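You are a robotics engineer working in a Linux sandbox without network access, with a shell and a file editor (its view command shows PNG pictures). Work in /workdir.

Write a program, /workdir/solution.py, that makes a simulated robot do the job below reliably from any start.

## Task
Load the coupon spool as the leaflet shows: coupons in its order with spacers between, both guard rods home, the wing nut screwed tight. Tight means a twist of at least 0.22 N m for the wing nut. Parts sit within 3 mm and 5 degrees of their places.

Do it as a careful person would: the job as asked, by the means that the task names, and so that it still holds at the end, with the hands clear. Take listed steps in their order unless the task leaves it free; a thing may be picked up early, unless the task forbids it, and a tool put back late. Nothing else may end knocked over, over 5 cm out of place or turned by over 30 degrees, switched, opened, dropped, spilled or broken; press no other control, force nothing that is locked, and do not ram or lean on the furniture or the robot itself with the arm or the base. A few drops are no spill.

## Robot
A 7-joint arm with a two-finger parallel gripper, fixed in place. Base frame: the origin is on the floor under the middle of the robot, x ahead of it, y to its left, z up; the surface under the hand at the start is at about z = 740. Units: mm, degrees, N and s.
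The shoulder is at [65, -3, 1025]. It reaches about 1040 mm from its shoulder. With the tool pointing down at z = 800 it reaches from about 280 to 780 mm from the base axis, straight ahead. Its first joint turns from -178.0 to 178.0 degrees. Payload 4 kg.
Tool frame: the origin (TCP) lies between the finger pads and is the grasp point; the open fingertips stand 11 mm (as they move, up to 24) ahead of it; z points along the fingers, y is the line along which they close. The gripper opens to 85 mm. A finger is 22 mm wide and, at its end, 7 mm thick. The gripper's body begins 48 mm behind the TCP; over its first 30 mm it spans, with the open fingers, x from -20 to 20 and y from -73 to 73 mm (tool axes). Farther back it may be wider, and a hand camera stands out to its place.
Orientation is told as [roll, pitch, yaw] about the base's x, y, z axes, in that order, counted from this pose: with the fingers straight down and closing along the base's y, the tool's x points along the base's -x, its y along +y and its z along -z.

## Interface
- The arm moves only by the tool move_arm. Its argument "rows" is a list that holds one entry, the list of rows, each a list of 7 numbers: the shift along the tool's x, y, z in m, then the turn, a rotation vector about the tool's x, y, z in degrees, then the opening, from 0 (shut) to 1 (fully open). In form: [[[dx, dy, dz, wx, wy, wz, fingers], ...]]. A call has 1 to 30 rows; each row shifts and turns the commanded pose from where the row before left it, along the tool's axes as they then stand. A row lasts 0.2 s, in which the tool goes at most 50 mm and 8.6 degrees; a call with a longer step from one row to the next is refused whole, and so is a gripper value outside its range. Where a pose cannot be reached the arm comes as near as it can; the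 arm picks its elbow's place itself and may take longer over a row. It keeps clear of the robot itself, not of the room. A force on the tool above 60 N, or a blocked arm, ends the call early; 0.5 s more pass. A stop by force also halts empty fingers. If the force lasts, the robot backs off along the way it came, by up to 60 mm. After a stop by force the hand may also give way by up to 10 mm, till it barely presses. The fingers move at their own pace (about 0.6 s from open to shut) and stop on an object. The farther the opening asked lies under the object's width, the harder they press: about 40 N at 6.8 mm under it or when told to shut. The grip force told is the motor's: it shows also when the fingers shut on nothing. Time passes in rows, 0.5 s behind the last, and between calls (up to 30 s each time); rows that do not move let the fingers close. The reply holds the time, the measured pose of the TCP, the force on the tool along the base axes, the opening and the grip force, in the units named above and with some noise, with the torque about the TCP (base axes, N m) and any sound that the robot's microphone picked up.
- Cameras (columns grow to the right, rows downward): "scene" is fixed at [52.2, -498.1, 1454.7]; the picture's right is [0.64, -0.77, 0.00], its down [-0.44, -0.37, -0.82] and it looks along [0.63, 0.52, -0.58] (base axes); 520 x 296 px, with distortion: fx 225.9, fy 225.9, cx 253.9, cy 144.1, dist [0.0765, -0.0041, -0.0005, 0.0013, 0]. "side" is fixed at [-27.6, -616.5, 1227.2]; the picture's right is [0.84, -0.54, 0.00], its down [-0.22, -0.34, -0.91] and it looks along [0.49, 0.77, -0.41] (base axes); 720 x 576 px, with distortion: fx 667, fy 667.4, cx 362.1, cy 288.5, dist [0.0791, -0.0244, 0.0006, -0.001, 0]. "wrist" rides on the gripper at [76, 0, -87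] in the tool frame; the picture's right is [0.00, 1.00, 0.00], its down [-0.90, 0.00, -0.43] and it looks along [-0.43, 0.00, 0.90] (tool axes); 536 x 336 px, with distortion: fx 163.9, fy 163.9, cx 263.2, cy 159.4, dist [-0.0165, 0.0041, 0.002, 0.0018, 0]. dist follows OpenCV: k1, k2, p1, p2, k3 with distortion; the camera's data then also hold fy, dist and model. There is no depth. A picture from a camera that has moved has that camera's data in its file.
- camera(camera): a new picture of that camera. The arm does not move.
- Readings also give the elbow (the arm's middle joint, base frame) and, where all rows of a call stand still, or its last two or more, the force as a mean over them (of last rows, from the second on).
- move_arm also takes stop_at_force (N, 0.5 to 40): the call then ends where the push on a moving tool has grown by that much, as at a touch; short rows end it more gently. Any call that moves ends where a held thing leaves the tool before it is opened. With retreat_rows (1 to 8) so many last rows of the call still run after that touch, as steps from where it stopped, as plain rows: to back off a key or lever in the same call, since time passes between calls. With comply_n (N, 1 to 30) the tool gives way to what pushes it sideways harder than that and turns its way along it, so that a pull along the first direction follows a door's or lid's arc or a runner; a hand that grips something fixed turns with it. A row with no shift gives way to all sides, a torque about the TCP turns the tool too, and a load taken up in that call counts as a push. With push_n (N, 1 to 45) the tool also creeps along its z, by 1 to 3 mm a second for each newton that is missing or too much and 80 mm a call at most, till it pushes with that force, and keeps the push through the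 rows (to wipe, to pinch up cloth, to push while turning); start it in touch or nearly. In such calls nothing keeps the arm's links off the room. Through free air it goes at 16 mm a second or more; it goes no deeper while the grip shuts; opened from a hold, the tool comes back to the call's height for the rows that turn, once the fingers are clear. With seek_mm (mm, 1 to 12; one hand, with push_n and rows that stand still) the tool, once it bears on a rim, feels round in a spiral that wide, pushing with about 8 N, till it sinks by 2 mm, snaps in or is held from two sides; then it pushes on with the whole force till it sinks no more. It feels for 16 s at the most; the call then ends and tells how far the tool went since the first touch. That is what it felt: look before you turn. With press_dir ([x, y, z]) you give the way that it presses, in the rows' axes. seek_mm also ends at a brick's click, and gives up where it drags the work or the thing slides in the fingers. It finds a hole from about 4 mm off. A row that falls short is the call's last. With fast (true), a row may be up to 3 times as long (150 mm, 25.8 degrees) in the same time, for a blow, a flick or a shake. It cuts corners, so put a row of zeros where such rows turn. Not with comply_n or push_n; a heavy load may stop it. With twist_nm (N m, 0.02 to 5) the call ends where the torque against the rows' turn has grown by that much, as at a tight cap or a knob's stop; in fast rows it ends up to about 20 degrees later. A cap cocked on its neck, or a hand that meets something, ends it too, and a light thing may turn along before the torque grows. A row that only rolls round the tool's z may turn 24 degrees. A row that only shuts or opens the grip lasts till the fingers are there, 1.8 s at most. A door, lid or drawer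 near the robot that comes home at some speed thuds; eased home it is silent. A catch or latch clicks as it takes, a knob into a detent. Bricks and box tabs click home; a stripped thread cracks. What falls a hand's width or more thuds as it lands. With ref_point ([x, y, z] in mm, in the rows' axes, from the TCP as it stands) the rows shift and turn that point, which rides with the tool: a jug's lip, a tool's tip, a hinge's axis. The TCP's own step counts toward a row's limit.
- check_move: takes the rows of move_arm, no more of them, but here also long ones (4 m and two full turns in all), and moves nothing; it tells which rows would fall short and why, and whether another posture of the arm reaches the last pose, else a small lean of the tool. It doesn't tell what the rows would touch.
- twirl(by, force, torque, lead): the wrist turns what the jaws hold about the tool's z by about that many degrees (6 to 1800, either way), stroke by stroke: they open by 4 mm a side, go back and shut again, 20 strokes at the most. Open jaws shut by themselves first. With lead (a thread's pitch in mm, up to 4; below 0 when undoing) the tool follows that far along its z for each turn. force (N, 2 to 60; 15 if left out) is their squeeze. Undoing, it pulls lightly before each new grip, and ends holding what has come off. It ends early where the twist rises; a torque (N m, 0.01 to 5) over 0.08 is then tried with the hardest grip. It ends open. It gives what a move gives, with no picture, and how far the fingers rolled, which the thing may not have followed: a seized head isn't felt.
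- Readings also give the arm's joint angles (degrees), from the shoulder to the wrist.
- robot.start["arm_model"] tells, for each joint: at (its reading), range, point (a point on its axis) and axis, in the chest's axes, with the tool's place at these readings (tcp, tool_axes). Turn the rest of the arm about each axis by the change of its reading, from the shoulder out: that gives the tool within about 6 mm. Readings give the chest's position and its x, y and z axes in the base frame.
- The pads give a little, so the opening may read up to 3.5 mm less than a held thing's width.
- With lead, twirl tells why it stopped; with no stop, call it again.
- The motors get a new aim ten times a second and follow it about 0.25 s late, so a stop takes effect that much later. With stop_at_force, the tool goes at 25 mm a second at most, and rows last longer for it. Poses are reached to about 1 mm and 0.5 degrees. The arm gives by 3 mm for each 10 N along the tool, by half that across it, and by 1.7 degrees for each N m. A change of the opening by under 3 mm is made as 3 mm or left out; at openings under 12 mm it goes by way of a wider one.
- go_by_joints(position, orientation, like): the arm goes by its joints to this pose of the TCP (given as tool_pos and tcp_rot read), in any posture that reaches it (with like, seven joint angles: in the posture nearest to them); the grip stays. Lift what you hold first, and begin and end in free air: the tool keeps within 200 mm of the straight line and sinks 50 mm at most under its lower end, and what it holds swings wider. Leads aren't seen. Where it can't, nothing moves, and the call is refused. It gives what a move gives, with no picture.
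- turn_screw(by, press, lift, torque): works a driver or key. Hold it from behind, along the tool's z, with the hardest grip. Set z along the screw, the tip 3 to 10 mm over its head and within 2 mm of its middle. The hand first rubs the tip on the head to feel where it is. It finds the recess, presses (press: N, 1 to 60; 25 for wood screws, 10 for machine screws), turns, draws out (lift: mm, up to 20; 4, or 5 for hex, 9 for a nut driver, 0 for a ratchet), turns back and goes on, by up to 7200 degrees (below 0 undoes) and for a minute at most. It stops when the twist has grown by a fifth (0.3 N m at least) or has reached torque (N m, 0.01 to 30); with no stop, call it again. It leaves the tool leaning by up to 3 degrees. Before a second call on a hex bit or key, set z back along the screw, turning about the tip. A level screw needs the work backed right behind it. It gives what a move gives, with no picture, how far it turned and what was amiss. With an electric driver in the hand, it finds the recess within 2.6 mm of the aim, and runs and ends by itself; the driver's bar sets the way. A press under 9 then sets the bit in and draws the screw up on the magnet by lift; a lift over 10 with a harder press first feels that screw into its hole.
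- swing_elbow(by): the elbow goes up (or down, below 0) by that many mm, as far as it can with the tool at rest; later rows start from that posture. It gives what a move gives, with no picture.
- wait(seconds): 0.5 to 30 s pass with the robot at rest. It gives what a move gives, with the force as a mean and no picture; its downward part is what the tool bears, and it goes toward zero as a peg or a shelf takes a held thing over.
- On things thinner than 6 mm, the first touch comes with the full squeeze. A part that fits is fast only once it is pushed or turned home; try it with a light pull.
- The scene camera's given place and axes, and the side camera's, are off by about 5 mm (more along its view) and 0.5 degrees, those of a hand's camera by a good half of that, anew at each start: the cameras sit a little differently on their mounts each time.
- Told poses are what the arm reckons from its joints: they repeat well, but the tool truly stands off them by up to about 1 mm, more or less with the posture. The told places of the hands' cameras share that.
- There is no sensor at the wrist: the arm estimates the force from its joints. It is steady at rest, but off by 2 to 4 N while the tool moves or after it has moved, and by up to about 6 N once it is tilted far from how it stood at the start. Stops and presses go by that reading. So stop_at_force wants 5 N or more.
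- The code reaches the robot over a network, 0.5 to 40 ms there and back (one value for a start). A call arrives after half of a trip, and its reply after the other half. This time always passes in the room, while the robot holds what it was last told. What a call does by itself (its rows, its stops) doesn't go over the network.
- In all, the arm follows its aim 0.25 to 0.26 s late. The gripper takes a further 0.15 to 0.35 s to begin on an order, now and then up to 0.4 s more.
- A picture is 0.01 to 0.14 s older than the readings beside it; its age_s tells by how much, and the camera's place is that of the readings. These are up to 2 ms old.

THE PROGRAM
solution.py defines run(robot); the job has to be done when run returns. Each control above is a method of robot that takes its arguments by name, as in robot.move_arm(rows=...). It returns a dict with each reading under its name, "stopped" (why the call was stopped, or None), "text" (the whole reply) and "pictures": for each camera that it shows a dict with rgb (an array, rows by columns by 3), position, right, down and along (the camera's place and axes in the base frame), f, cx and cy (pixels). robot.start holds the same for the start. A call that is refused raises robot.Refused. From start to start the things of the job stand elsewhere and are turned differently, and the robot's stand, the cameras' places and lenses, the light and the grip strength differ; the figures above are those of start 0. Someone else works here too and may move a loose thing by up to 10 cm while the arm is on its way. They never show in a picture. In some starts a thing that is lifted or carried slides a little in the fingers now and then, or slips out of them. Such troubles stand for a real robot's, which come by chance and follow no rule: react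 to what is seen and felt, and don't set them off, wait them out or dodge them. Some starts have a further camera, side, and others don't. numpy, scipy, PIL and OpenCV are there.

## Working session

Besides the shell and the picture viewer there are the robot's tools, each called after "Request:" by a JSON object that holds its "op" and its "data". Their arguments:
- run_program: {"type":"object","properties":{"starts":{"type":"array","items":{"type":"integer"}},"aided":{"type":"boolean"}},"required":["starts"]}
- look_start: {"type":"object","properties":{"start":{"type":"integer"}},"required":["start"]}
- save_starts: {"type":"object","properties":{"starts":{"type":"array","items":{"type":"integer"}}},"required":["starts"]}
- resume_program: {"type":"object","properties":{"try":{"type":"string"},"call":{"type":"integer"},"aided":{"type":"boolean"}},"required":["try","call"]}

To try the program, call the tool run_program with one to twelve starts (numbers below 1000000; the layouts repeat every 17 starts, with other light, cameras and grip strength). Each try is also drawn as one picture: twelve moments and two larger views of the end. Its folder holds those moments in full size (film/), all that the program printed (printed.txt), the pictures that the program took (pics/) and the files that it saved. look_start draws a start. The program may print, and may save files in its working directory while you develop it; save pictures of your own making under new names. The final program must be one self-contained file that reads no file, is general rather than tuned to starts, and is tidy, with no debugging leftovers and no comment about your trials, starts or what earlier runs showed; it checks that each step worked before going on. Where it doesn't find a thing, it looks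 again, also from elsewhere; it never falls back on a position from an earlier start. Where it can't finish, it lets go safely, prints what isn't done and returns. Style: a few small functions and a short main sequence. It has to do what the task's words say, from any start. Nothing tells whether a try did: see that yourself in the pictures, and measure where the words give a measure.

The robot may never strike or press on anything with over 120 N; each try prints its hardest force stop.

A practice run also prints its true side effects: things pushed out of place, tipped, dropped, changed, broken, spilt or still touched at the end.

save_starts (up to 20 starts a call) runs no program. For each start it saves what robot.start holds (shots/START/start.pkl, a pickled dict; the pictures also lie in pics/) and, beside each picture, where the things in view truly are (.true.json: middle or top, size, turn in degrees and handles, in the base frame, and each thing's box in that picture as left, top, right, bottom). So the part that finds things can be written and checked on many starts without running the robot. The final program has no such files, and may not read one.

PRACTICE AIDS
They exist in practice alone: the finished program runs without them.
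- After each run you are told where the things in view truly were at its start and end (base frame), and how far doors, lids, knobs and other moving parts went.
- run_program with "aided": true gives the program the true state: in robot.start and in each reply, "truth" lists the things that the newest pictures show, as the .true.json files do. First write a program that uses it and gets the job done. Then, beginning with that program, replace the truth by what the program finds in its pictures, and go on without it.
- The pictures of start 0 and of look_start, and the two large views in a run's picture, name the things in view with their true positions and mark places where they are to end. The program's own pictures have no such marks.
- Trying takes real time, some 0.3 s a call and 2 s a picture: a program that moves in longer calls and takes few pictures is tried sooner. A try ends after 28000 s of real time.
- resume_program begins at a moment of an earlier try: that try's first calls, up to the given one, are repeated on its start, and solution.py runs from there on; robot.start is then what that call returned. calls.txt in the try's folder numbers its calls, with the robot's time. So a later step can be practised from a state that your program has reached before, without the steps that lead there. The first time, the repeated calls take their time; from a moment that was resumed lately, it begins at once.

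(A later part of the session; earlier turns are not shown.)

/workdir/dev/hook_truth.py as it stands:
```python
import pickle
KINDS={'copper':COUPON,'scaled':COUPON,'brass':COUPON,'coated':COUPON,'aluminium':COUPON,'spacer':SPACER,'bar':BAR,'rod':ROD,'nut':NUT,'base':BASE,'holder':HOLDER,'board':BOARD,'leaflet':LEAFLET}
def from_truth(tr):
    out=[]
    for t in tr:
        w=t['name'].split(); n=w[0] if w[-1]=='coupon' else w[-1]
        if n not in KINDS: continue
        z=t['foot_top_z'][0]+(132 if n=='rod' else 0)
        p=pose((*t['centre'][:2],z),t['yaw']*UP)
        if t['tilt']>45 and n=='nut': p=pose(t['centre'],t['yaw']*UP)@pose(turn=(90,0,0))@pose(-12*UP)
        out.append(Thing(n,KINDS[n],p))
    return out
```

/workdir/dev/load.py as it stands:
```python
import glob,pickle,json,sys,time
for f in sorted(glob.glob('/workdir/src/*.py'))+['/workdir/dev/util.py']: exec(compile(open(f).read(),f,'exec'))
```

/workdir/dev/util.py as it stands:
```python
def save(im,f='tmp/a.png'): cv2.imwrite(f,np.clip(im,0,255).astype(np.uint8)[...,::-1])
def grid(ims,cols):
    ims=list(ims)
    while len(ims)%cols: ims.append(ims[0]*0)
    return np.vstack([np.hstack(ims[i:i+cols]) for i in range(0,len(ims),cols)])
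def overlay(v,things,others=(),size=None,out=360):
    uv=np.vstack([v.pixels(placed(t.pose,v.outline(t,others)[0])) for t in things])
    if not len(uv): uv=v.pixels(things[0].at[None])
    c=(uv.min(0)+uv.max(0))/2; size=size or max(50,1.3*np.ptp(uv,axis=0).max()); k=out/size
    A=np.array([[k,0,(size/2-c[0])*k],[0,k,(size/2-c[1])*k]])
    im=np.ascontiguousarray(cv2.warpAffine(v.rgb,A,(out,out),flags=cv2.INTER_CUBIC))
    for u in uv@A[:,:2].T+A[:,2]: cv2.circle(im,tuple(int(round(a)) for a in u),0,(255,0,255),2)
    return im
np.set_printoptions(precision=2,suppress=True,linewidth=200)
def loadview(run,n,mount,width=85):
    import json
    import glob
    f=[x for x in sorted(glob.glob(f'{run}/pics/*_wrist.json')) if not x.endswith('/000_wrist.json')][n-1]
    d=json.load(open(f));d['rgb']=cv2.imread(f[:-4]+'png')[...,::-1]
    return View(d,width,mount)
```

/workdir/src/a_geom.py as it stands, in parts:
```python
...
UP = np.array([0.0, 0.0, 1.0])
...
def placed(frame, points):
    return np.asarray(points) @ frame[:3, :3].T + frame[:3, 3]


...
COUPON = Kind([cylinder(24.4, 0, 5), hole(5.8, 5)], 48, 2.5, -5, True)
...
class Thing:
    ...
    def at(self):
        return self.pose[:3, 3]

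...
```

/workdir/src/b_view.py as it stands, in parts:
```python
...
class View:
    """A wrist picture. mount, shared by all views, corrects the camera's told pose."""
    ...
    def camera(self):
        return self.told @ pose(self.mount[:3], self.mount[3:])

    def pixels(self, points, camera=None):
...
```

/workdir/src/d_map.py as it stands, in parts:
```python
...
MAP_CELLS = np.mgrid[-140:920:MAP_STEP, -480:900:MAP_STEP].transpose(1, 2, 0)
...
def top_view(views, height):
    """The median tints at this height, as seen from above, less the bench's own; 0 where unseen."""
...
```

Request:
{"op": "run_program", "data": {"starts": [24,25,26,27,28,29,30,31,32,33,34], "aided": true}}

```text
start 24: the program ran to its end; ended at 34 s after 25 calls; force stops 0; side effects: none; picture: runs/018_start24/film.png
truly, at the start (base frame, mm): spool base middle [405.0, 550.0, 817.0], turned 60.0 degrees; copper disc coupon middle [278.0, 611.0, 764.0], turned 149.0 degrees; spool spacer middle [354.0, 325.0, 747.0], turned -152.0 degrees; scaled disc coupon middle [270.0, 763.0, 764.0], turned 149.0 degrees; spool spacer middle [529.0, 271.0, 747.0], turned 135.0 degrees; brass disc coupon middle [183.0, 620.0, 764.0], turned 149.0 degrees; spool spacer middle [407.0, 190.0, 747.0], turned 116.0 degrees; coated disc coupon middle [322.0, 682.0, 764.0], turned 149.0 degrees; spool spacer middle [334.0, 282.0, 747.0], turned 152.0 degrees; aluminium disc coupon middle [227.0, 691.0, 764.0], turned 149.0 degrees; spool spacer middle [419.0, 323.0, 747.0], turned 136.0 degrees; top bar middle [275.0, 413.0, 745.0], turned 6.0 degrees; guard rod middle [585.0, 394.0, 818.0], turned 125.0 degrees; guard rod middle [619.0, 345.0, 818.0], turned 125.0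 degrees; wing nut middle [495.0, 400.0, 752.0], turned 15.0 degrees; rod holder middle [600.0, 369.0, 760.0], turned -55.0 degrees
truly, at the end (base frame, mm): spool base middle [405.0, 550.0, 817.0], turned 60.0 degrees; copper disc coupon middle [278.0, 611.0, 764.0], turned 149.0 degrees; spool spacer middle [354.0, 325.0, 747.0], turned -152.0 degrees; scaled disc coupon middle [270.0, 763.0, 764.0], turned 149.0 degrees; spool spacer middle [529.0, 271.0, 747.0], turned 135.0 degrees; brass disc coupon middle [183.0, 620.0, 764.0], turned 149.0 degrees; spool spacer middle [407.0, 190.0, 747.0], turned 116.0 degrees; coated disc coupon middle [322.0, 682.0, 764.0], turned 149.0 degrees; spool spacer middle [334.0, 282.0, 747.0], turned 152.0 degrees; aluminium disc coupon middle [227.0, 691.0, 764.0], turned 149.0 degrees; spool spacer middle [419.0, 323.0, 747.0], turned 136.0 degrees; top bar middle [275.0, 413.0, 745.0], turned 6.0 degrees; guard rod middle [585.0, 394.0, 818.0], turned 125.0 degrees; guard rod middle [619.0, 345.0, 818.0], turned 125.0 degrees; wing nut middle [495.0, 400.0, 752.0], turned 15.0 degrees; coupon peg board middle [263.0, 669.0, 754.0], turned -31.0 degrees

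start 25: the program ran to its end; ended at 33 s after 25 calls; force stops 0; side effects: none; picture: runs/018_start25/film.png
truly, at the start (base frame, mm): spool base middle [443.0, 397.0, 817.0], turned 164.0 degrees; copper disc coupon middle [248.0, 487.0, 764.0], turned 113.0 degrees; spool spacer middle [368.0, 177.0, 747.0], turned 134.0 degrees; scaled disc coupon middle [331.0, 615.0, 764.0], turned 113.0 degrees; spool spacer middle [419.0, 217.0, 747.0], turned 109.0 degrees; brass disc coupon middle [176.0, 550.0, 764.0], turned 113.0 degrees; spool spacer middle [545.0, 81.0, 747.0], turned 162.0 degrees; coated disc coupon middle [325.0, 519.0, 764.0], turned 113.0 degrees; spool spacer middle [428.0, 159.0, 747.0], turned 108.0 degrees; aluminium disc coupon middle [254.0, 582.0, 764.0], turned 113.0 degrees; spool spacer middle [499.0, 100.0, 747.0], turned 52.0 degrees; top bar middle [294.0, 265.0, 745.0], turned -61.0 degrees; guard rod middle [661.0, 310.0, 818.0], turned 145.0 degrees; guard rod middle [710.0, 276.0, 818.0], turned 145.0 degrees; wing nut middle [564.0, 321.0, 749.0], turned -24.0 degrees; coupon peg board middle [270.0, 543.0, 754.0], turned -67.0 degrees
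truly, at the end (base frame, mm): spool base middle [443.0, 397.0, 817.0], turned 164.0 degrees; copper disc coupon middle [248.0, 487.0, 764.0], turned 113.0 degrees; spool spacer middle [368.0, 177.0, 747.0], turned 134.0 degrees; scaled disc coupon middle [331.0, 615.0, 764.0], turned 113.0 degrees; spool spacer middle [419.0, 217.0, 747.0], turned 109.0 degrees; brass disc coupon middle [176.0, 550.0, 764.0], turned 113.0 degrees; spool spacer middle [545.0, 81.0, 747.0], turned 162.0 degrees; coated disc coupon middle [325.0, 519.0, 764.0], turned 113.0 degrees; spool spacer middle [428.0, 159.0, 747.0], turned 108.0 degrees; aluminium disc coupon middle [254.0, 582.0, 764.0], turned 113.0 degrees; spool spacer middle [499.0, 100.0, 747.0], turned 52.0 degrees; top bar middle [294.0, 265.0, 745.0], turned -61.0 degrees; guard rod middle [661.0, 310.0, 818.0], turned 145.0 degrees; guard rod middle [710.0, 276.0, 818.0], turned 145.0 degrees; wing nut middle [564.0, 321.0, 749.0], turned -24.0 degrees; coupon peg board middle [270.0, 543.0, 754.0], turned -67.0 degrees

start 26: the program ran to its end; ended at 36 s after 25 calls; force stops 0; side effects: none; picture: runs/018_start26/film.png
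truly, at the start (base frame, mm): spool base middle [539.0, 416.0, 817.0], turned -127.0 degrees; copper disc coupon middle [278.0, 452.0, 764.0], turned 127.0 degrees; spool spacer middle [447.0, 219.0, 747.0], turned 144.0 degrees; scaled disc coupon middle [326.0, 596.0, 764.0], turned 127.0 degrees; spool spacer middle [427.0, 165.0, 747.0], turned 148.0 degrees; brass disc coupon middle [192.0, 495.0, 764.0], turned 127.0 degrees; spool spacer middle [629.0, 67.0, 747.0], turned 147.0 degrees; coated disc coupon middle [345.0, 503.0, 764.0], turned 127.0 degrees; spool spacer middle [593.0, 212.0, 747.0], turned 80.0 degrees; aluminium disc coupon middle [259.0, 546.0, 764.0], turned 127.0 degrees; spool spacer middle [522.0, 83.0, 747.0], turned -3.0 degrees; top bar middle [350.0, 285.0, 745.0], turned 111.0 degrees; guard rod middle [699.0, 245.0, 818.0], turned 128.0 degrees; guard rod middle [735.0, 198.0, 818.0], turned 128.0 degrees; wing nut middle [658.0, 373.0, 749.0], turned 174.0 degrees; rod holder middle [715.0, 222.0, 760.0], turned -52.0 degrees
truly, at the end (base frame, mm): spool base middle [539.0, 416.0, 817.0], turned -127.0 degrees; copper disc coupon middle [278.0, 452.0, 764.0], turned 127.0 degrees; spool spacer middle [447.0, 219.0, 747.0], turned 144.0 degrees; scaled disc coupon middle [326.0, 596.0, 764.0], turned 127.0 degrees; spool spacer middle [427.0, 165.0, 747.0], turned 148.0 degrees; brass disc coupon middle [192.0, 495.0, 764.0], turned 127.0 degrees; spool spacer middle [629.0, 67.0, 747.0], turned 147.0 degrees; coated disc coupon middle [345.0, 503.0, 764.0], turned 127.0 degrees; spool spacer middle [593.0, 212.0, 747.0], turned 80.0 degrees; aluminium disc coupon middle [259.0, 546.0, 764.0], turned 127.0 degrees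; spool spacer middle [522.0, 83.0, 747.0], turned -3.0 degrees; top bar middle [350.0, 285.0, 745.0], turned 111.0 degrees; guard rod middle [699.0, 245.0, 818.0], turned 128.0 degrees; guard rod middle [735.0, 198.0, 818.0], turned 128.0 degrees; wing nut middle [658.0, 373.0, 749.0], turned 174.0 degrees; leaflet middle [819.0, 503.0, 873.0], turned -48.0 degrees

start 27: the program ran to its end; ended at 35 s after 25 calls; force stops 0; side effects: none; picture: runs/018_start27/film.png
truly, at the start (base frame, mm): spool base middle [417.0, 342.0, 817.0], turned 28.0 degrees; copper disc coupon middle [195.0, 380.0, 764.0], turned 132.0 degrees; spool spacer middle [381.0, 118.0, 747.0], turned 124.0 degrees; scaled disc coupon middle [231.0, 528.0, 764.0], turned 132.0 degrees; spool spacer middle [451.0, 116.0, 747.0], turned 145.0 degrees; brass disc coupon middle [106.0, 415.0, 764.0], turned 132.0 degrees; spool spacer middle [418.0, 74.0, 747.0], turned 136.0 degrees; coated disc coupon middle [257.0, 436.0, 764.0], turned 132.0 degrees; spool spacer middle [497.0, 219.0, 747.0], turned -62.0 degrees; aluminium disc coupon middle [169.0, 472.0, 764.0], turned 132.0 degrees; spool spacer middle [516.0, 177.0, 747.0], turned -128.0 degrees; top bar middle [302.0, 205.0, 745.0], turned 81.0 degrees; guard rod middle [643.0, 221.0, 818.0], turned 98.0 degrees; guard rod middle [651.0, 161.0, 818.0], turned 98.0 degrees; wing nut middle [479.0, 274.0, 752.0], turned 37.0 degrees; rod holder middle [646.0, 192.0, 760.0], turned -82.0 degrees
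truly, at the end (base frame, mm): spool base middle [417.0, 342.0, 817.0], turned 28.0 degrees; copper disc coupon middle [195.0, 380.0, 764.0], turned 132.0 degrees; spool spacer middle [381.0, 118.0, 747.0], turned 124.0 degrees; scaled disc coupon middle [231.0, 528.0, 764.0], turned 132.0 degrees; spool spacer middle [451.0, 116.0, 747.0], turned 145.0 degrees; brass disc coupon middle [106.0, 415.0, 764.0], turned 132.0 degrees; spool spacer middle [418.0, 74.0, 747.0], turned 136.0 degrees; coated disc coupon middle [257.0, 436.0, 764.0], turned 132.0 degrees; spool spacer middle [497.0, 219.0, 747.0], turned -62.0 degrees; aluminium disc coupon middle [169.0, 472.0, 764.0], turned 132.0 degrees; spool spacer middle [516.0, 177.0, 747.0], turned -128.0 degrees; top bar middle [302.0, 205.0, 745.0], turned 81.0 degrees; guard rod middle [643.0, 221.0, 818.0], turned 98.0 degrees; guard rod middle [651.0, 161.0, 818.0], turned 98.0 degrees; wing nut middle [479.0, 274.0, 752.0], turned 37.0 degrees; leaflet middle [480.0, 605.0, 873.0], turned -38.0 degrees

start 28: the program ran to its end; ended at 33 s after 25 calls; force stops 0; side effects: none; picture: runs/018_start28/film.png
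truly, at the start (base frame, mm): spool base middle [384.0, 365.0, 817.0], turned -76.0 degrees; copper disc coupon middle [210.0, 425.0, 764.0], turned 136.0 degrees; spool spacer middle [354.0, 140.0, 747.0], turned 142.0 degrees; scaled disc coupon middle [236.0, 575.0, 764.0], turned 136.0 degrees; spool spacer middle [385.0, 112.0, 747.0], turned 134.0 degrees; brass disc coupon middle [119.0, 454.0, 764.0], turned 136.0 degrees; spool spacer middle [493.0, 92.0, 747.0], turned -62.0 degrees; coated disc coupon middle [269.0, 485.0, 764.0], turned 136.0 degrees; spool spacer middle [403.0, 195.0, 747.0], turned 142.0 degrees; aluminium disc coupon middle [177.0, 514.0, 764.0], turned 136.0 degrees; spool spacer middle [443.0, 118.0, 747.0], turned 140.0 degrees; top bar middle [290.0, 286.0, 745.0], turned 134.0 degrees; guard rod middle [547.0, 173.0, 818.0], turned 141.0 degrees; guard rod middle [594.0, 136.0, 818.0], turned 141.0 degrees; wing nut middle [485.0, 290.0, 752.0], turned 62.0 degrees; coupon peg board middle [208.0, 485.0, 754.0], turned -44.0 degrees
truly, at the end (base frame, mm): spool base middle [384.0, 365.0, 817.0], turned -76.0 degrees; copper disc coupon middle [210.0, 425.0, 764.0], turned 136.0 degrees; spool spacer middle [354.0, 140.0, 747.0], turned 142.0 degrees; scaled disc coupon middle [236.0, 575.0, 764.0], turned 136.0 degrees; spool spacer middle [385.0, 112.0, 747.0], turned 134.0 degrees; brass disc coupon middle [119.0, 454.0, 764.0], turned 136.0 degrees; spool spacer middle [493.0, 92.0, 747.0], turned -62.0 degrees; coated disc coupon middle [269.0, 485.0, 764.0], turned 136.0 degrees; spool spacer middle [403.0, 195.0, 747.0], turned 142.0 degrees; aluminium disc coupon middle [177.0, 514.0, 764.0], turned 136.0 degrees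; spool spacer middle [443.0, 118.0, 747.0], turned 140.0 degrees; top bar middle [290.0, 286.0, 745.0], turned 134.0 degrees; guard rod middle [547.0, 173.0, 818.0], turned 141.0 degrees; guard rod middle [594.0, 136.0, 818.0], turned 141.0 degrees; wing nut middle [485.0, 290.0, 752.0], turned 62.0 degrees; leaflet middle [522.0, 581.0, 873.0], turned -32.0 degrees

start 29: the program ran to its end; ended at 33 s after 25 calls; force stops 0; side effects: none; picture: runs/018_start29/film.png
truly, at the start (base frame, mm): spool base middle [501.0, 475.0, 817.0], turned 30.0 degrees; copper disc coupon middle [259.0, 564.0, 764.0], turned 120.0 degrees; spool spacer middle [522.0, 353.0, 747.0], turned -21.0 degrees; scaled disc coupon middle [324.0, 702.0, 764.0], turned 120.0 degrees; spool spacer middle [475.0, 201.0, 747.0], turned 157.0 degrees; brass disc coupon middle [179.0, 617.0, 764.0], turned 120.0 degrees; spool spacer middle [636.0, 204.0, 747.0], turned 149.0 degrees; coated disc coupon middle [331.0, 606.0, 764.0], turned 120.0 degrees; spool spacer middle [457.0, 248.0, 747.0], turned 156.0 degrees; aluminium disc coupon middle [252.0, 659.0, 764.0], turned 120.0 degrees; spool spacer middle [549.0, 234.0, 747.0], turned 154.0 degrees; top bar middle [339.0, 349.0, 745.0], turned 139.0 degrees; guard rod middle [643.0, 356.0, 818.0], turned 109.0 degrees; guard rod middle [662.0, 299.0, 818.0], turned 109.0 degrees; wing nut middle [540.0, 296.0, 752.0], turned 27.0 degrees; rod holder middle [651.0, 328.0, 760.0], turned -71.0 degrees
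truly, at the end (base frame, mm): spool base middle [501.0, 475.0, 817.0], turned 30.0 degrees; copper disc coupon middle [259.0, 564.0, 764.0], turned 120.0 degrees; spool spacer middle [522.0, 353.0, 747.0], turned -21.0 degrees; scaled disc coupon middle [324.0, 702.0, 764.0], turned 120.0 degrees; spool spacer middle [475.0, 201.0, 747.0], turned 157.0 degrees; brass disc coupon middle [179.0, 617.0, 764.0], turned 120.0 degrees; spool spacer middle [636.0, 204.0, 747.0], turned 149.0 degrees; coated disc coupon middle [331.0, 606.0, 764.0], turned 120.0 degrees; spool spacer middle [457.0, 248.0, 747.0], turned 156.0 degrees; aluminium disc coupon middle [252.0, 659.0, 764.0], turned 120.0 degrees; spool spacer middle [549.0, 234.0, 747.0], turned 154.0 degrees; top bar middle [339.0, 349.0, 745.0], turned 139.0 degrees; guard rod middle [643.0, 356.0, 818.0], turned 109.0 degrees; guard rod middle [662.0, 299.0, 818.0], turned 109.0 degrees; wing nut middle [540.0, 296.0, 752.0], turned 27.0 degrees; leaflet middle [571.0, 723.0, 873.0], turned -46.0 degrees

start 30: the program ran to its end; ended at 35 s after 25 calls; force stops 0; side effects: none; picture: runs/018_start30/film.png
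truly, at the start (base frame, mm): spool base middle [523.0, -38.0, 817.0], turned 126.0 degrees; copper disc coupon middle [402.0, 147.0, 764.0], turned 108.0 degrees; spool spacer middle [443.0, -162.0, 747.0], turned -92.0 degrees; scaled disc coupon middle [497.0, 267.0, 764.0], turned 108.0 degrees; spool spacer middle [255.0, -169.0, 747.0], turned 92.0 degrees; brass disc coupon middle [336.0, 216.0, 764.0], turned 108.0 degrees; spool spacer middle [281.0, -222.0, 747.0], turned 57.0 degrees; coated disc coupon middle [482.0, 172.0, 764.0], turned 108.0 degrees; spool spacer middle [370.0, -164.0, 747.0], turned 128.0 degrees; aluminium disc coupon middle [416.0, 241.0, 764.0], turned 108.0 degrees; spool spacer middle [448.0, -217.0, 747.0], turned 165.0 degrees; top bar middle [318.0, -53.0, 745.0], turned 73.0 degrees; guard rod middle [611.0, -290.0, 818.0], turned 53.0 degrees; guard rod middle [574.0, -338.0, 818.0], turned 53.0 degrees; wing nut middle [539.0, -222.0, 752.0], turned 5.0 degrees; coupon peg board middle [429.0, 200.0, 754.0], turned -72.0 degrees
truly, at the end (base frame, mm): spool base middle [523.0, -38.0, 817.0], turned 126.0 degrees; copper disc coupon middle [402.0, 147.0, 764.0], turned 108.0 degrees; spool spacer middle [443.0, -162.0, 747.0], turned -92.0 degrees; scaled disc coupon middle [497.0, 267.0, 764.0], turned 108.0 degrees; spool spacer middle [255.0, -169.0, 747.0], turned 92.0 degrees; brass disc coupon middle [336.0, 216.0, 764.0], turned 108.0 degrees; spool spacer middle [281.0, -222.0, 747.0], turned 57.0 degrees; coated disc coupon middle [482.0, 172.0, 764.0], turned 108.0 degrees; spool spacer middle [370.0, -164.0, 747.0], turned 128.0 degrees; aluminium disc coupon middle [416.0, 241.0, 764.0], turned 108.0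 degrees; spool spacer middle [448.0, -217.0, 747.0], turned 165.0 degrees; top bar middle [318.0, -53.0, 745.0], turned 73.0 degrees; guard rod middle [611.0, -290.0, 818.0], turned 53.0 degrees; guard rod middle [574.0, -338.0, 818.0], turned 53.0 degrees; wing nut middle [539.0, -222.0, 752.0], turned 5.0 degrees; leaflet middle [802.0, 38.0, 873.0], turned -87.0 degrees

start 31: the program ran to its end; ended at 36 s after 25 calls; force stops 0; side effects: none; picture: runs/018_start31/film.png
truly, at the start (base frame, mm): spool base middle [420.0, 415.0, 817.0], turned 119.0 degrees; copper disc coupon middle [259.0, 515.0, 764.0], turned 143.0 degrees; spool spacer middle [379.0, 243.0, 747.0], turned 103.0 degrees; scaled disc coupon middle [267.0, 668.0, 764.0], turned 143.0 degrees; spool spacer middle [378.0, 175.0, 747.0], turned -54.0 degrees; brass disc coupon middle [165.0, 534.0, 764.0], turned 143.0 degrees; spool spacer middle [602.0, 103.0, 747.0], turned 126.0 degrees; coated disc coupon middle [310.0, 582.0, 764.0], turned 143.0 degrees; spool spacer middle [419.0, 191.0, 747.0], turned -133.0 degrees; aluminium disc coupon middle [216.0, 601.0, 764.0], turned 143.0 degrees; spool spacer middle [623.0, 175.0, 747.0], turned 150.0 degrees; top bar middle [154.0, 378.0, 745.0], turned 141.0 degrees; guard rod middle [684.0, 319.0, 818.0], turned 115.0 degrees; guard rod middle [710.0, 264.0, 818.0], turned 115.0 degrees; wing nut middle [560.0, 230.0, 749.0], turned -173.0 degrees; rod holder middle [695.0, 292.0, 760.0], turned -65.0 degrees
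truly, at the end (base frame, mm): spool base middle [420.0, 415.0, 817.0], turned 119.0 degrees; copper disc coupon middle [259.0, 515.0, 764.0], turned 143.0 degrees; spool spacer middle [379.0, 243.0, 747.0], turned 103.0 degrees; scaled disc coupon middle [267.0, 668.0, 764.0], turned 143.0 degrees; spool spacer middle [378.0, 175.0, 747.0], turned -54.0 degrees; brass disc coupon middle [165.0, 534.0, 764.0], turned 143.0 degrees; spool spacer middle [602.0, 103.0, 747.0], turned 126.0 degrees; coated disc coupon middle [310.0, 582.0, 764.0], turned 143.0 degrees; spool spacer middle [419.0, 191.0, 747.0], turned -133.0 degrees; aluminium disc coupon middle [216.0, 601.0, 764.0], turned 143.0 degrees; spool spacer middle [623.0, 175.0, 747.0], turned 150.0 degrees; top bar middle [154.0, 378.0, 745.0], turned 141.0 degrees; guard rod middle [684.0, 319.0, 818.0], turned 115.0 degrees; guard rod middle [710.0, 264.0, 818.0], turned 115.0 degrees; wing nut middle [560.0, 230.0, 749.0], turned -173.0 degrees; coupon peg board middle [250.0, 575.0, 754.0], turned -37.0 degrees

start 32: the program ran to its end; ended at 33 s after 25 calls; force stops 0; side effects: none; picture: runs/018_start32/film.png
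truly, at the start (base frame, mm): spool base middle [471.0, 432.0, 817.0], turned 23.0 degrees; copper disc coupon middle [247.0, 532.0, 764.0], turned 114.0 degrees; spool spacer middle [394.0, 155.0, 747.0], turned 103.0 degrees; scaled disc coupon middle [327.0, 662.0, 764.0], turned 114.0 degrees; spool spacer middle [488.0, 122.0, 747.0], turned 141.0 degrees; brass disc coupon middle [174.0, 593.0, 764.0], turned 114.0 degrees; spool spacer middle [566.0, 210.0, 747.0], turned 89.0 degrees; coated disc coupon middle [324.0, 566.0, 764.0], turned 114.0 degrees; spool spacer middle [465.0, 212.0, 747.0], turned 153.0 degrees; aluminium disc coupon middle [250.0, 627.0, 764.0], turned 114.0 degrees; spool spacer middle [580.0, 132.0, 747.0], turned 159.0 degrees; top bar middle [328.0, 295.0, 745.0], turned -87.0 degrees; guard rod middle [702.0, 280.0, 818.0], turned 96.0 degrees; guard rod middle [708.0, 221.0, 818.0], turned 96.0 degrees; wing nut middle [496.0, 270.0, 749.0], turned -137.0 degrees; coupon peg board middle [268.0, 588.0, 754.0], turned -66.0 degrees
truly, at the end (base frame, mm): spool base middle [471.0, 432.0, 817.0], turned 23.0 degrees; copper disc coupon middle [247.0, 532.0, 764.0], turned 114.0 degrees; spool spacer middle [394.0, 155.0, 747.0], turned 103.0 degrees; scaled disc coupon middle [327.0, 662.0, 764.0], turned 114.0 degrees; spool spacer middle [488.0, 122.0, 747.0], turned 141.0 degrees; brass disc coupon middle [174.0, 593.0, 764.0], turned 114.0 degrees; spool spacer middle [566.0, 210.0, 747.0], turned 89.0 degrees; coated disc coupon middle [324.0, 566.0, 764.0], turned 114.0 degrees; spool spacer middle [465.0, 212.0, 747.0], turned 153.0 degrees; aluminium disc coupon middle [250.0, 627.0, 764.0], turned 114.0 degrees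; spool spacer middle [580.0, 132.0, 747.0], turned 159.0 degrees; top bar middle [328.0, 295.0, 745.0], turned -87.0 degrees; guard rod middle [702.0, 280.0, 818.0], turned 96.0 degrees; guard rod middle [708.0, 221.0, 818.0], turned 96.0 degrees; wing nut middle [496.0, 270.0, 749.0], turned -137.0 degrees; leaflet middle [637.0, 619.0, 873.0], turned -48.0 degrees

start 33: the program ran to its end; ended at 34 s after 25 calls; force stops 0; side effects: none; picture: runs/018_start33/film.png
truly, at the start (base frame, mm): spool base middle [447.0, 522.0, 817.0], turned -70.0 degrees; copper disc coupon middle [229.0, 570.0, 764.0], turned 139.0 degrees; spool spacer middle [427.0, 308.0, 747.0], turned 164.0 degrees; scaled disc coupon middle [246.0, 721.0, 764.0], turned 139.0 degrees; spool spacer middle [418.0, 186.0, 747.0], turned 146.0 degrees; brass disc coupon middle [136.0, 594.0, 764.0], turned 139.0 degrees; spool spacer middle [589.0, 134.0, 747.0], turned 143.0 degrees; coated disc coupon middle [283.0, 633.0, 764.0], turned 139.0 degrees; spool spacer middle [328.0, 249.0, 747.0], turned 138.0 degrees; aluminium disc coupon middle [191.0, 658.0, 764.0], turned 139.0 degrees; spool spacer middle [481.0, 336.0, 747.0], turned 128.0 degrees; top bar middle [341.0, 397.0, 745.0], turned -156.0 degrees; guard rod middle [597.0, 306.0, 818.0], turned 164.0 degrees; guard rod middle [654.0, 289.0, 818.0], turned 164.0 degrees; wing nut middle [578.0, 419.0, 752.0], turned 36.0 degrees; coupon peg board middle [223.0, 630.0, 754.0], turned -41.0 degrees
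truly, at the end (base frame, mm): spool base middle [447.0, 522.0, 817.0], turned -70.0 degrees; copper disc coupon middle [229.0, 570.0, 764.0], turned 139.0 degrees; spool spacer middle [427.0, 308.0, 747.0], turned 164.0 degrees; scaled disc coupon middle [246.0, 721.0, 764.0], turned 139.0 degrees; spool spacer middle [418.0, 186.0, 747.0], turned 146.0 degrees; brass disc coupon middle [136.0, 594.0, 764.0], turned 139.0 degrees; spool spacer middle [589.0, 134.0, 747.0], turned 143.0 degrees; coated disc coupon middle [283.0, 633.0, 764.0], turned 139.0 degrees; spool spacer middle [328.0, 249.0, 747.0], turned 138.0 degrees; aluminium disc coupon middle [191.0, 658.0, 764.0], turned 139.0 degrees; spool spacer middle [481.0, 336.0, 747.0], turned 128.0 degrees; top bar middle [341.0, 397.0, 745.0], turned -156.0 degrees; guard rod middle [597.0, 306.0, 818.0], turned 164.0 degrees; guard rod middle [654.0, 289.0, 818.0], turned 164.0 degrees; wing nut middle [578.0, 419.0, 752.0], turned 36.0 degrees; leaflet middle [644.0, 648.0, 873.0], turned -37.0 degrees

start 34: the program ran to its end; ended at 40 s after 26 calls; force stops 0; side effects: none; picture: runs/018_start34/film.png
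truly, at the start (base frame, mm): spool base middle [475.0, 111.0, 817.0], turned -95.0 degrees; copper disc coupon middle [442.0, 294.0, 764.0], turned 98.0 degrees; spool spacer middle [302.0, 62.0, 747.0], turned 104.0 degrees; scaled disc coupon middle [554.0, 397.0, 764.0], turned 98.0 degrees; spool spacer middle [364.0, 30.0, 747.0], turned 80.0 degrees; brass disc coupon middle [388.0, 373.0, 764.0], turned 98.0 degrees; spool spacer middle [283.0, -127.0, 747.0], turned 113.0 degrees; coated disc coupon middle [525.0, 305.0, 764.0], turned 98.0 degrees; spool spacer middle [288.0, -57.0, 747.0], turned 94.0 degrees; aluminium disc coupon middle [471.0, 385.0, 764.0], turned 98.0 degrees; spool spacer middle [424.0, -128.0, 747.0], turned -120.0 degrees; top bar middle [572.0, 23.0, 745.0], turned -94.0 degrees; guard rod middle [499.0, -121.0, 818.0], turned 80.0 degrees; guard rod middle [489.0, -180.0, 818.0], turned 80.0 degrees; wing nut middle [425.0, -26.0, 752.0], turned -6.0 degrees; rod holder middle [493.0, -149.0, 760.0], turned -100.0 degrees
truly, at the end (base frame, mm): spool base middle [475.0, 111.0, 817.0], turned -95.0 degrees; copper disc coupon middle [442.0, 294.0, 764.0], turned 98.0 degrees; spool spacer middle [302.0, 62.0, 747.0], turned 104.0 degrees; scaled disc coupon middle [554.0, 397.0, 764.0], turned 98.0 degrees; spool spacer middle [364.0, 30.0, 747.0], turned 80.0 degrees; brass disc coupon middle [388.0, 373.0, 764.0], turned 98.0 degrees; spool spacer middle [283.0, -127.0, 747.0], turned 113.0 degrees; coated disc coupon middle [525.0, 305.0, 764.0], turned 98.0 degrees; spool spacer middle [288.0, -57.0, 747.0], turned 94.0 degrees; aluminium disc coupon middle [471.0, 385.0, 764.0], turned 98.0 degrees; spool spacer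 middle [424.0, -128.0, 747.0], turned -120.0 degrees; top bar middle [572.0, 23.0, 745.0], turned -94.0 degrees; guard rod middle [499.0, -121.0, 818.0], turned 80.0 degrees; guard rod middle [489.0, -180.0, 818.0], turned 80.0 degrees; wing nut middle [425.0, -26.0, 752.0], turned -6.0 degrees; coupon peg board middle [477.0, 342.0, 754.0], turned -82.0 degrees
```

```bash
cd /workdir
cat > dev/data.py <<'E'
exec(open('/workdir/dev/load.py').read()); exec(open('/workdir/dev/hook_truth.py').read())
def dataset(d):
    pics,tr0=pickle.load(open(d+'/log.pkl','rb')); mount=np.zeros(6); tr={}
    if isinstance(pics[0],dict): pics=[(p['tag'],p['pic'],p['width'],None) for p in pics]
    for T in [tr0]+[p[3] or [] for p in pics]:
        for t in T: tr[(t['name'],*np.round(np.array(t['centre'])/8))if t['name'] in('spool spacer','guard rod') else t['name']]=t
    L=[]
    for t in from_truth(tr.values()):
        if not any(o.name==t.name and norm(o.at-t.at)<8 for o in L): L.append(t)
    return [View(p,w,mount) for g,p,w,_ in pics if g=='survey'],[View(p,w,mount) for g,p,w,_ in pics if g=='base'],L
SETS=sorted(glob.glob('/workdir/runs/018_*'))
def show(t): return np.clip(128+np.dstack([t[...,0]*110+t[...,1]*55+t[...,2]*40,t[...,0]*110-t[...,1]*55+t[...,2]*40,t[...,0]*110-t[...,2]*80]),0,255)[::-1,::-1]
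E
cat > tmp/t.py <<'E'
exec(open('dev/data.py').read())
ims=[]
for d in SETS[:6]:
    S,B,L=dataset(d); t0=time.time(); ims.append(show(top_view(S,750))); print(len(L),time.time()-t0)
save(grid(ims,3))
E
python3 tmp/t.py
```

```text
17 0.4621303081512451
17 0.32485270500183105
18 0.31668758392333984
18 0.2856118679046631
18 0.2871119976043701
18 0.28627443313598633
```

View /workdir/tmp/a.png

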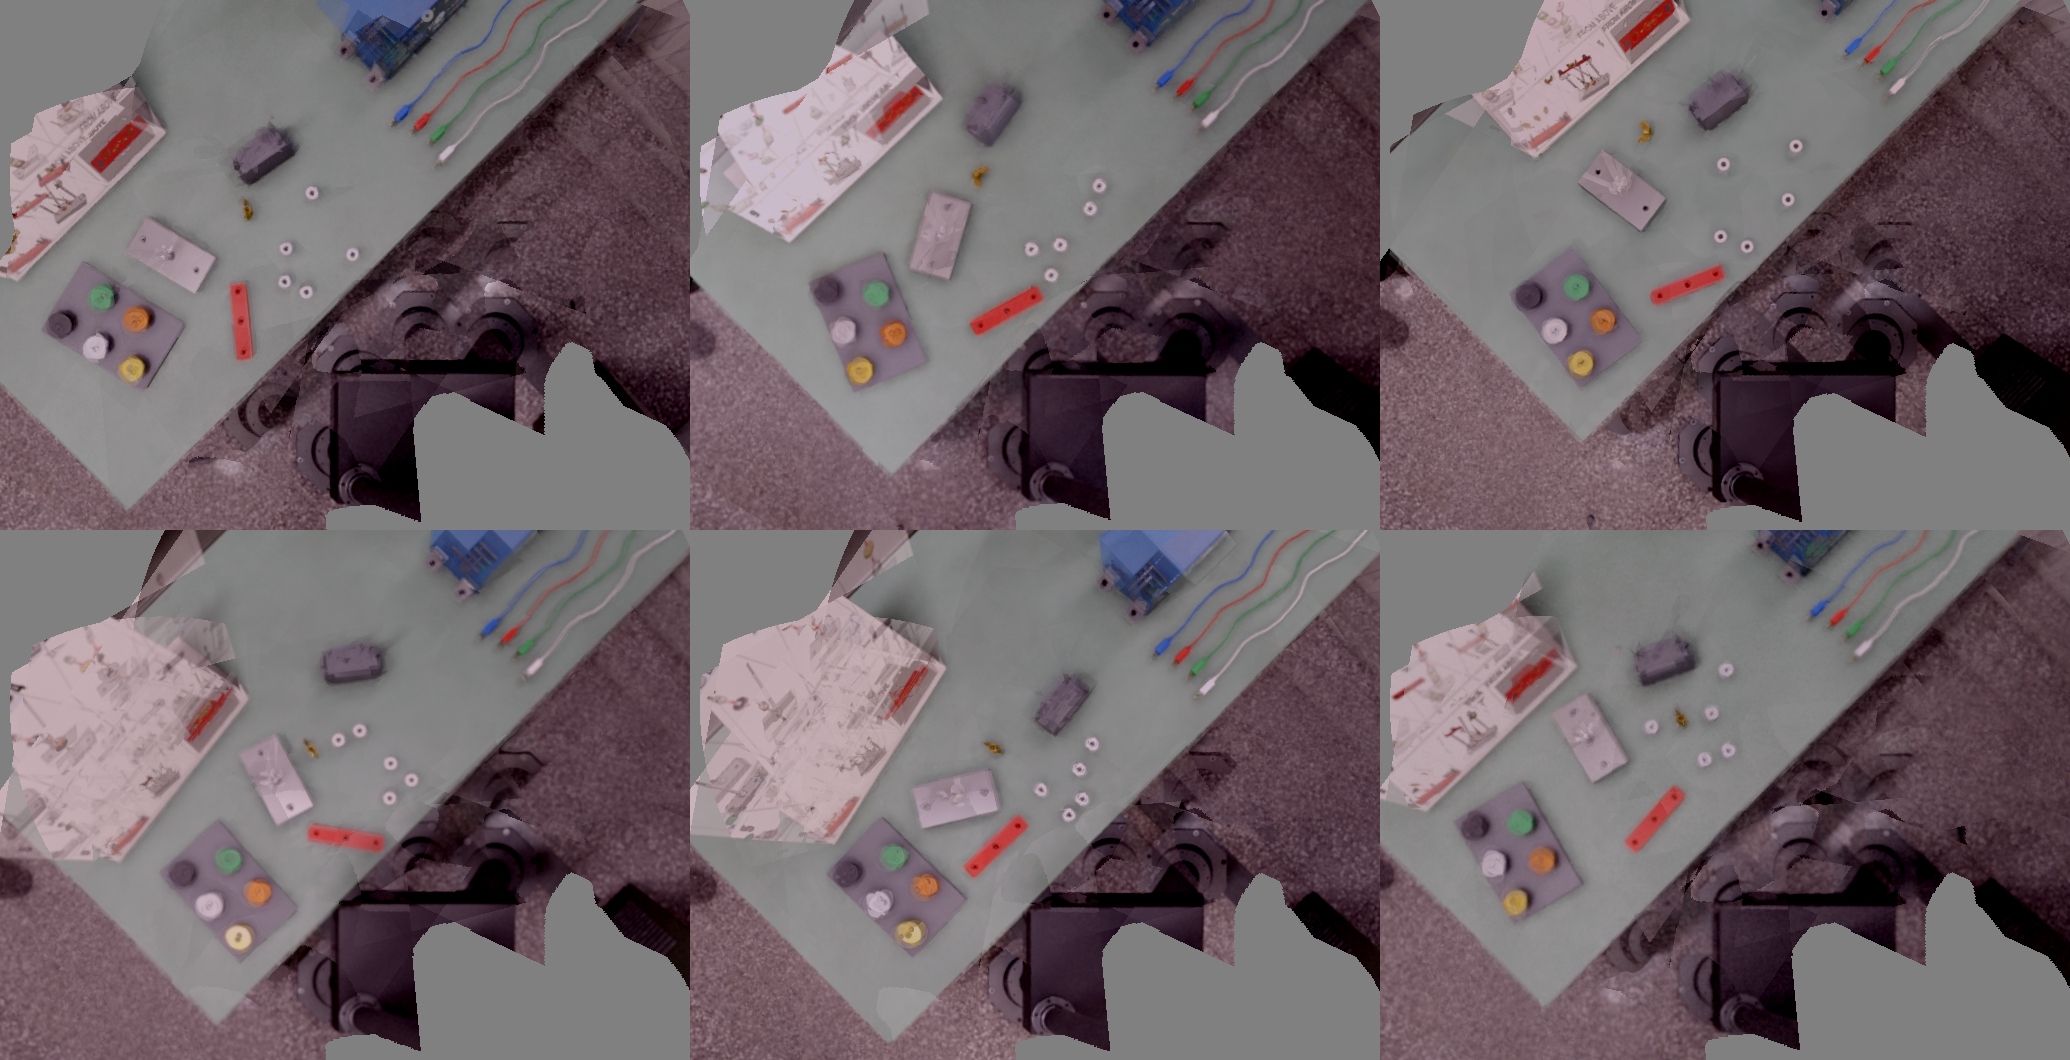

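```bash
cd /workdir && cat > tmp/t.py <<'E'
exec(open('dev/data.py').read())
st={}
for d in SETS+sorted(glob.glob('runs/006_*')):
    S,B,L=dataset(d); M={h:top_view(S,h) for h in (750,767,884)}
    for t in L:
        m=M[767 if t.kind is COUPON or t.name=='holder' else 884 if t.name=='rod' else 750]
        q=placed(inv(t.pose),np.dstack([MAP_CELLS,np.full(MAP_CELLS.shape[:2],t.at[2])])); r=norm(q[...,:2],axis=2); ax,ay=np.abs(q[...,0]),np.abs(q[...,1])
        if t.name=='nut': r=norm(MAP_CELLS-placed(t.pose,8*UP)[:2],axis=2)
        k={'spacer':(r>6)&(r<10),'nut':r<8,'rod':r<5,'bar':(ax<70)&(ay<12),'base':(ax<70)&(ay<35),'holder':(ax<45)&(ay<20),'board':(ax<110)&(ay<70),'leaflet':(ay<200)&(q[...,0]>-90)&(q[...,0]<-75)}.get(t.name,(r>9)&(r<20))
        if k.any(): st.setdefault(t.name,[]).append(np.percentile(m[k],[15,50,85],axis=0))
        if t.name=='spacer': st.setdefault('rim',[]).append(np.percentile(m[(r>15)&(r<23)],[15,50,85],axis=0))
for n,v in st.items():
    v=np.array(v); print(f'{n:10}',len(v),'lo',v[:,0].min(0),'medlo',v[:,1].min(0),'medhi',v[:,1].max(0),'hi',v[:,2].max(0))
E
python3 tmp/t.py
```

```text
base       17 lo [-0.01  0.1  -0.06] medlo [ 0.05  0.16 -0.03] medhi [0.44 0.19 0.01] hi [0.54 0.2  0.02]
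copper     17 lo [-0.29  0.45  0.5 ] medlo [-0.24  0.48  0.57] medhi [0.03 0.73 0.81] hi [0.12 0.75 0.83]
spacer     85 lo [-0.15  0.07 -0.1 ] medlo [ 0.12  0.09 -0.08] medhi [0.51 0.21 0.02] hi [0.57 0.22 0.04]
rim        85 lo [-0.26 -0.02 -0.02] medlo [-0.2  -0.01 -0.01] medhi [0.08 0.05 0.01] hi [0.13 0.09 0.02]
scaled     17 lo [-0.64  0.15 -0.07] medlo [-0.57  0.16 -0.07] medhi [-0.4   0.18 -0.03] hi [-0.37  0.19 -0.02]
brass      17 lo [-0.14  0.18  0.29] medlo [0.01 0.22 0.35] medhi [0.53 0.36 0.83] hi [0.55 0.37 0.86]
coated     17 lo [-0.2  -0.49  0.06] medlo [-0.17 -0.47  0.07] medhi [ 0.04 -0.32  0.08] hi [ 0.07 -0.29  0.09]
aluminium  17 lo [ 0.32  0.12 -0.08] medlo [ 0.34  0.12 -0.07] medhi [0.57 0.2  0.01] hi [0.58 0.21 0.02]
bar        17 lo [-0.49  0.81  0.37] medlo [-0.42  0.97  0.42] medhi [-0.16  1.32  0.65] hi [-0.08  1.37  0.67]
rod        34 lo [-1.26 -0.   -0.05] medlo [-1.22  0.04 -0.03] medhi [-0.59  0.18  0.03] hi [-0.37  0.2   0.06]
nut        17 lo [-0.91  0.08  0.07] medlo [-0.7   0.16  0.16] medhi [-0.15  0.35  0.63] hi [-0.04  0.37  0.74]
holder     13 lo [-0.46  0.13 -0.07] medlo [-0.28  0.14 -0.07] medhi [-0.19  0.16 -0.06] hi [-0.14  0.16 -0.06]
board      14 lo [-0.26  0.   -0.07] medlo [-0.16  0.14 -0.03] medhi [-0.05  0.16 -0.02] hi [0.15 0.2  0.08]
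leaflet    9 lo [-0.    0.   -0.03] medlo [ 0.05  0.01 -0.  ] medhi [0.52 0.2  0.05] hi [0.6  0.22 0.06]
```

```bash
cd /workdir && cat > tmp/t.py <<'E'
exec(open('dev/data.py').read())
ims=[]
for d in [SETS[i] for i in (1,2,7,8)]:
    S,B,L=dataset(d); n=[t for t in L if t.name=='nut'][0]
    vs=sorted(B,key=lambda v:norm(v.camera[:3,3]-n.at))
    for v in vs:
        c=v.pixels(n.at[None])[0]; k=7; A=np.array([[k,0,180-c[0]*k],[0,k,180-c[1]*k]])
        ims.append(cv2.warpAffine(v.rgb,A,(360,360),flags=cv2.INTER_CUBIC)*1.4)
    print([ (t['yaw'],t['tilt'],t['foot_top_z'],t['size']) for t in pickle.load(open(d+'/log.pkl','rb'))[1] if t['name']=='wing nut'])
save(grid(ims,6))
E
python3 tmp/t.py
```

```text
[(-24.0, 90, [740.0, 758.0], [44.0, 18.0, 24.0])]
[(174.0, 90, [740.0, 758.0], [44.0, 18.0, 24.0])]
[(-173.0, 90, [740.0, 758.0], [44.0, 18.0, 24.0])]
[(-137.0, 90, [740.0, 758.0], [44.0, 18.0, 24.0])]
```

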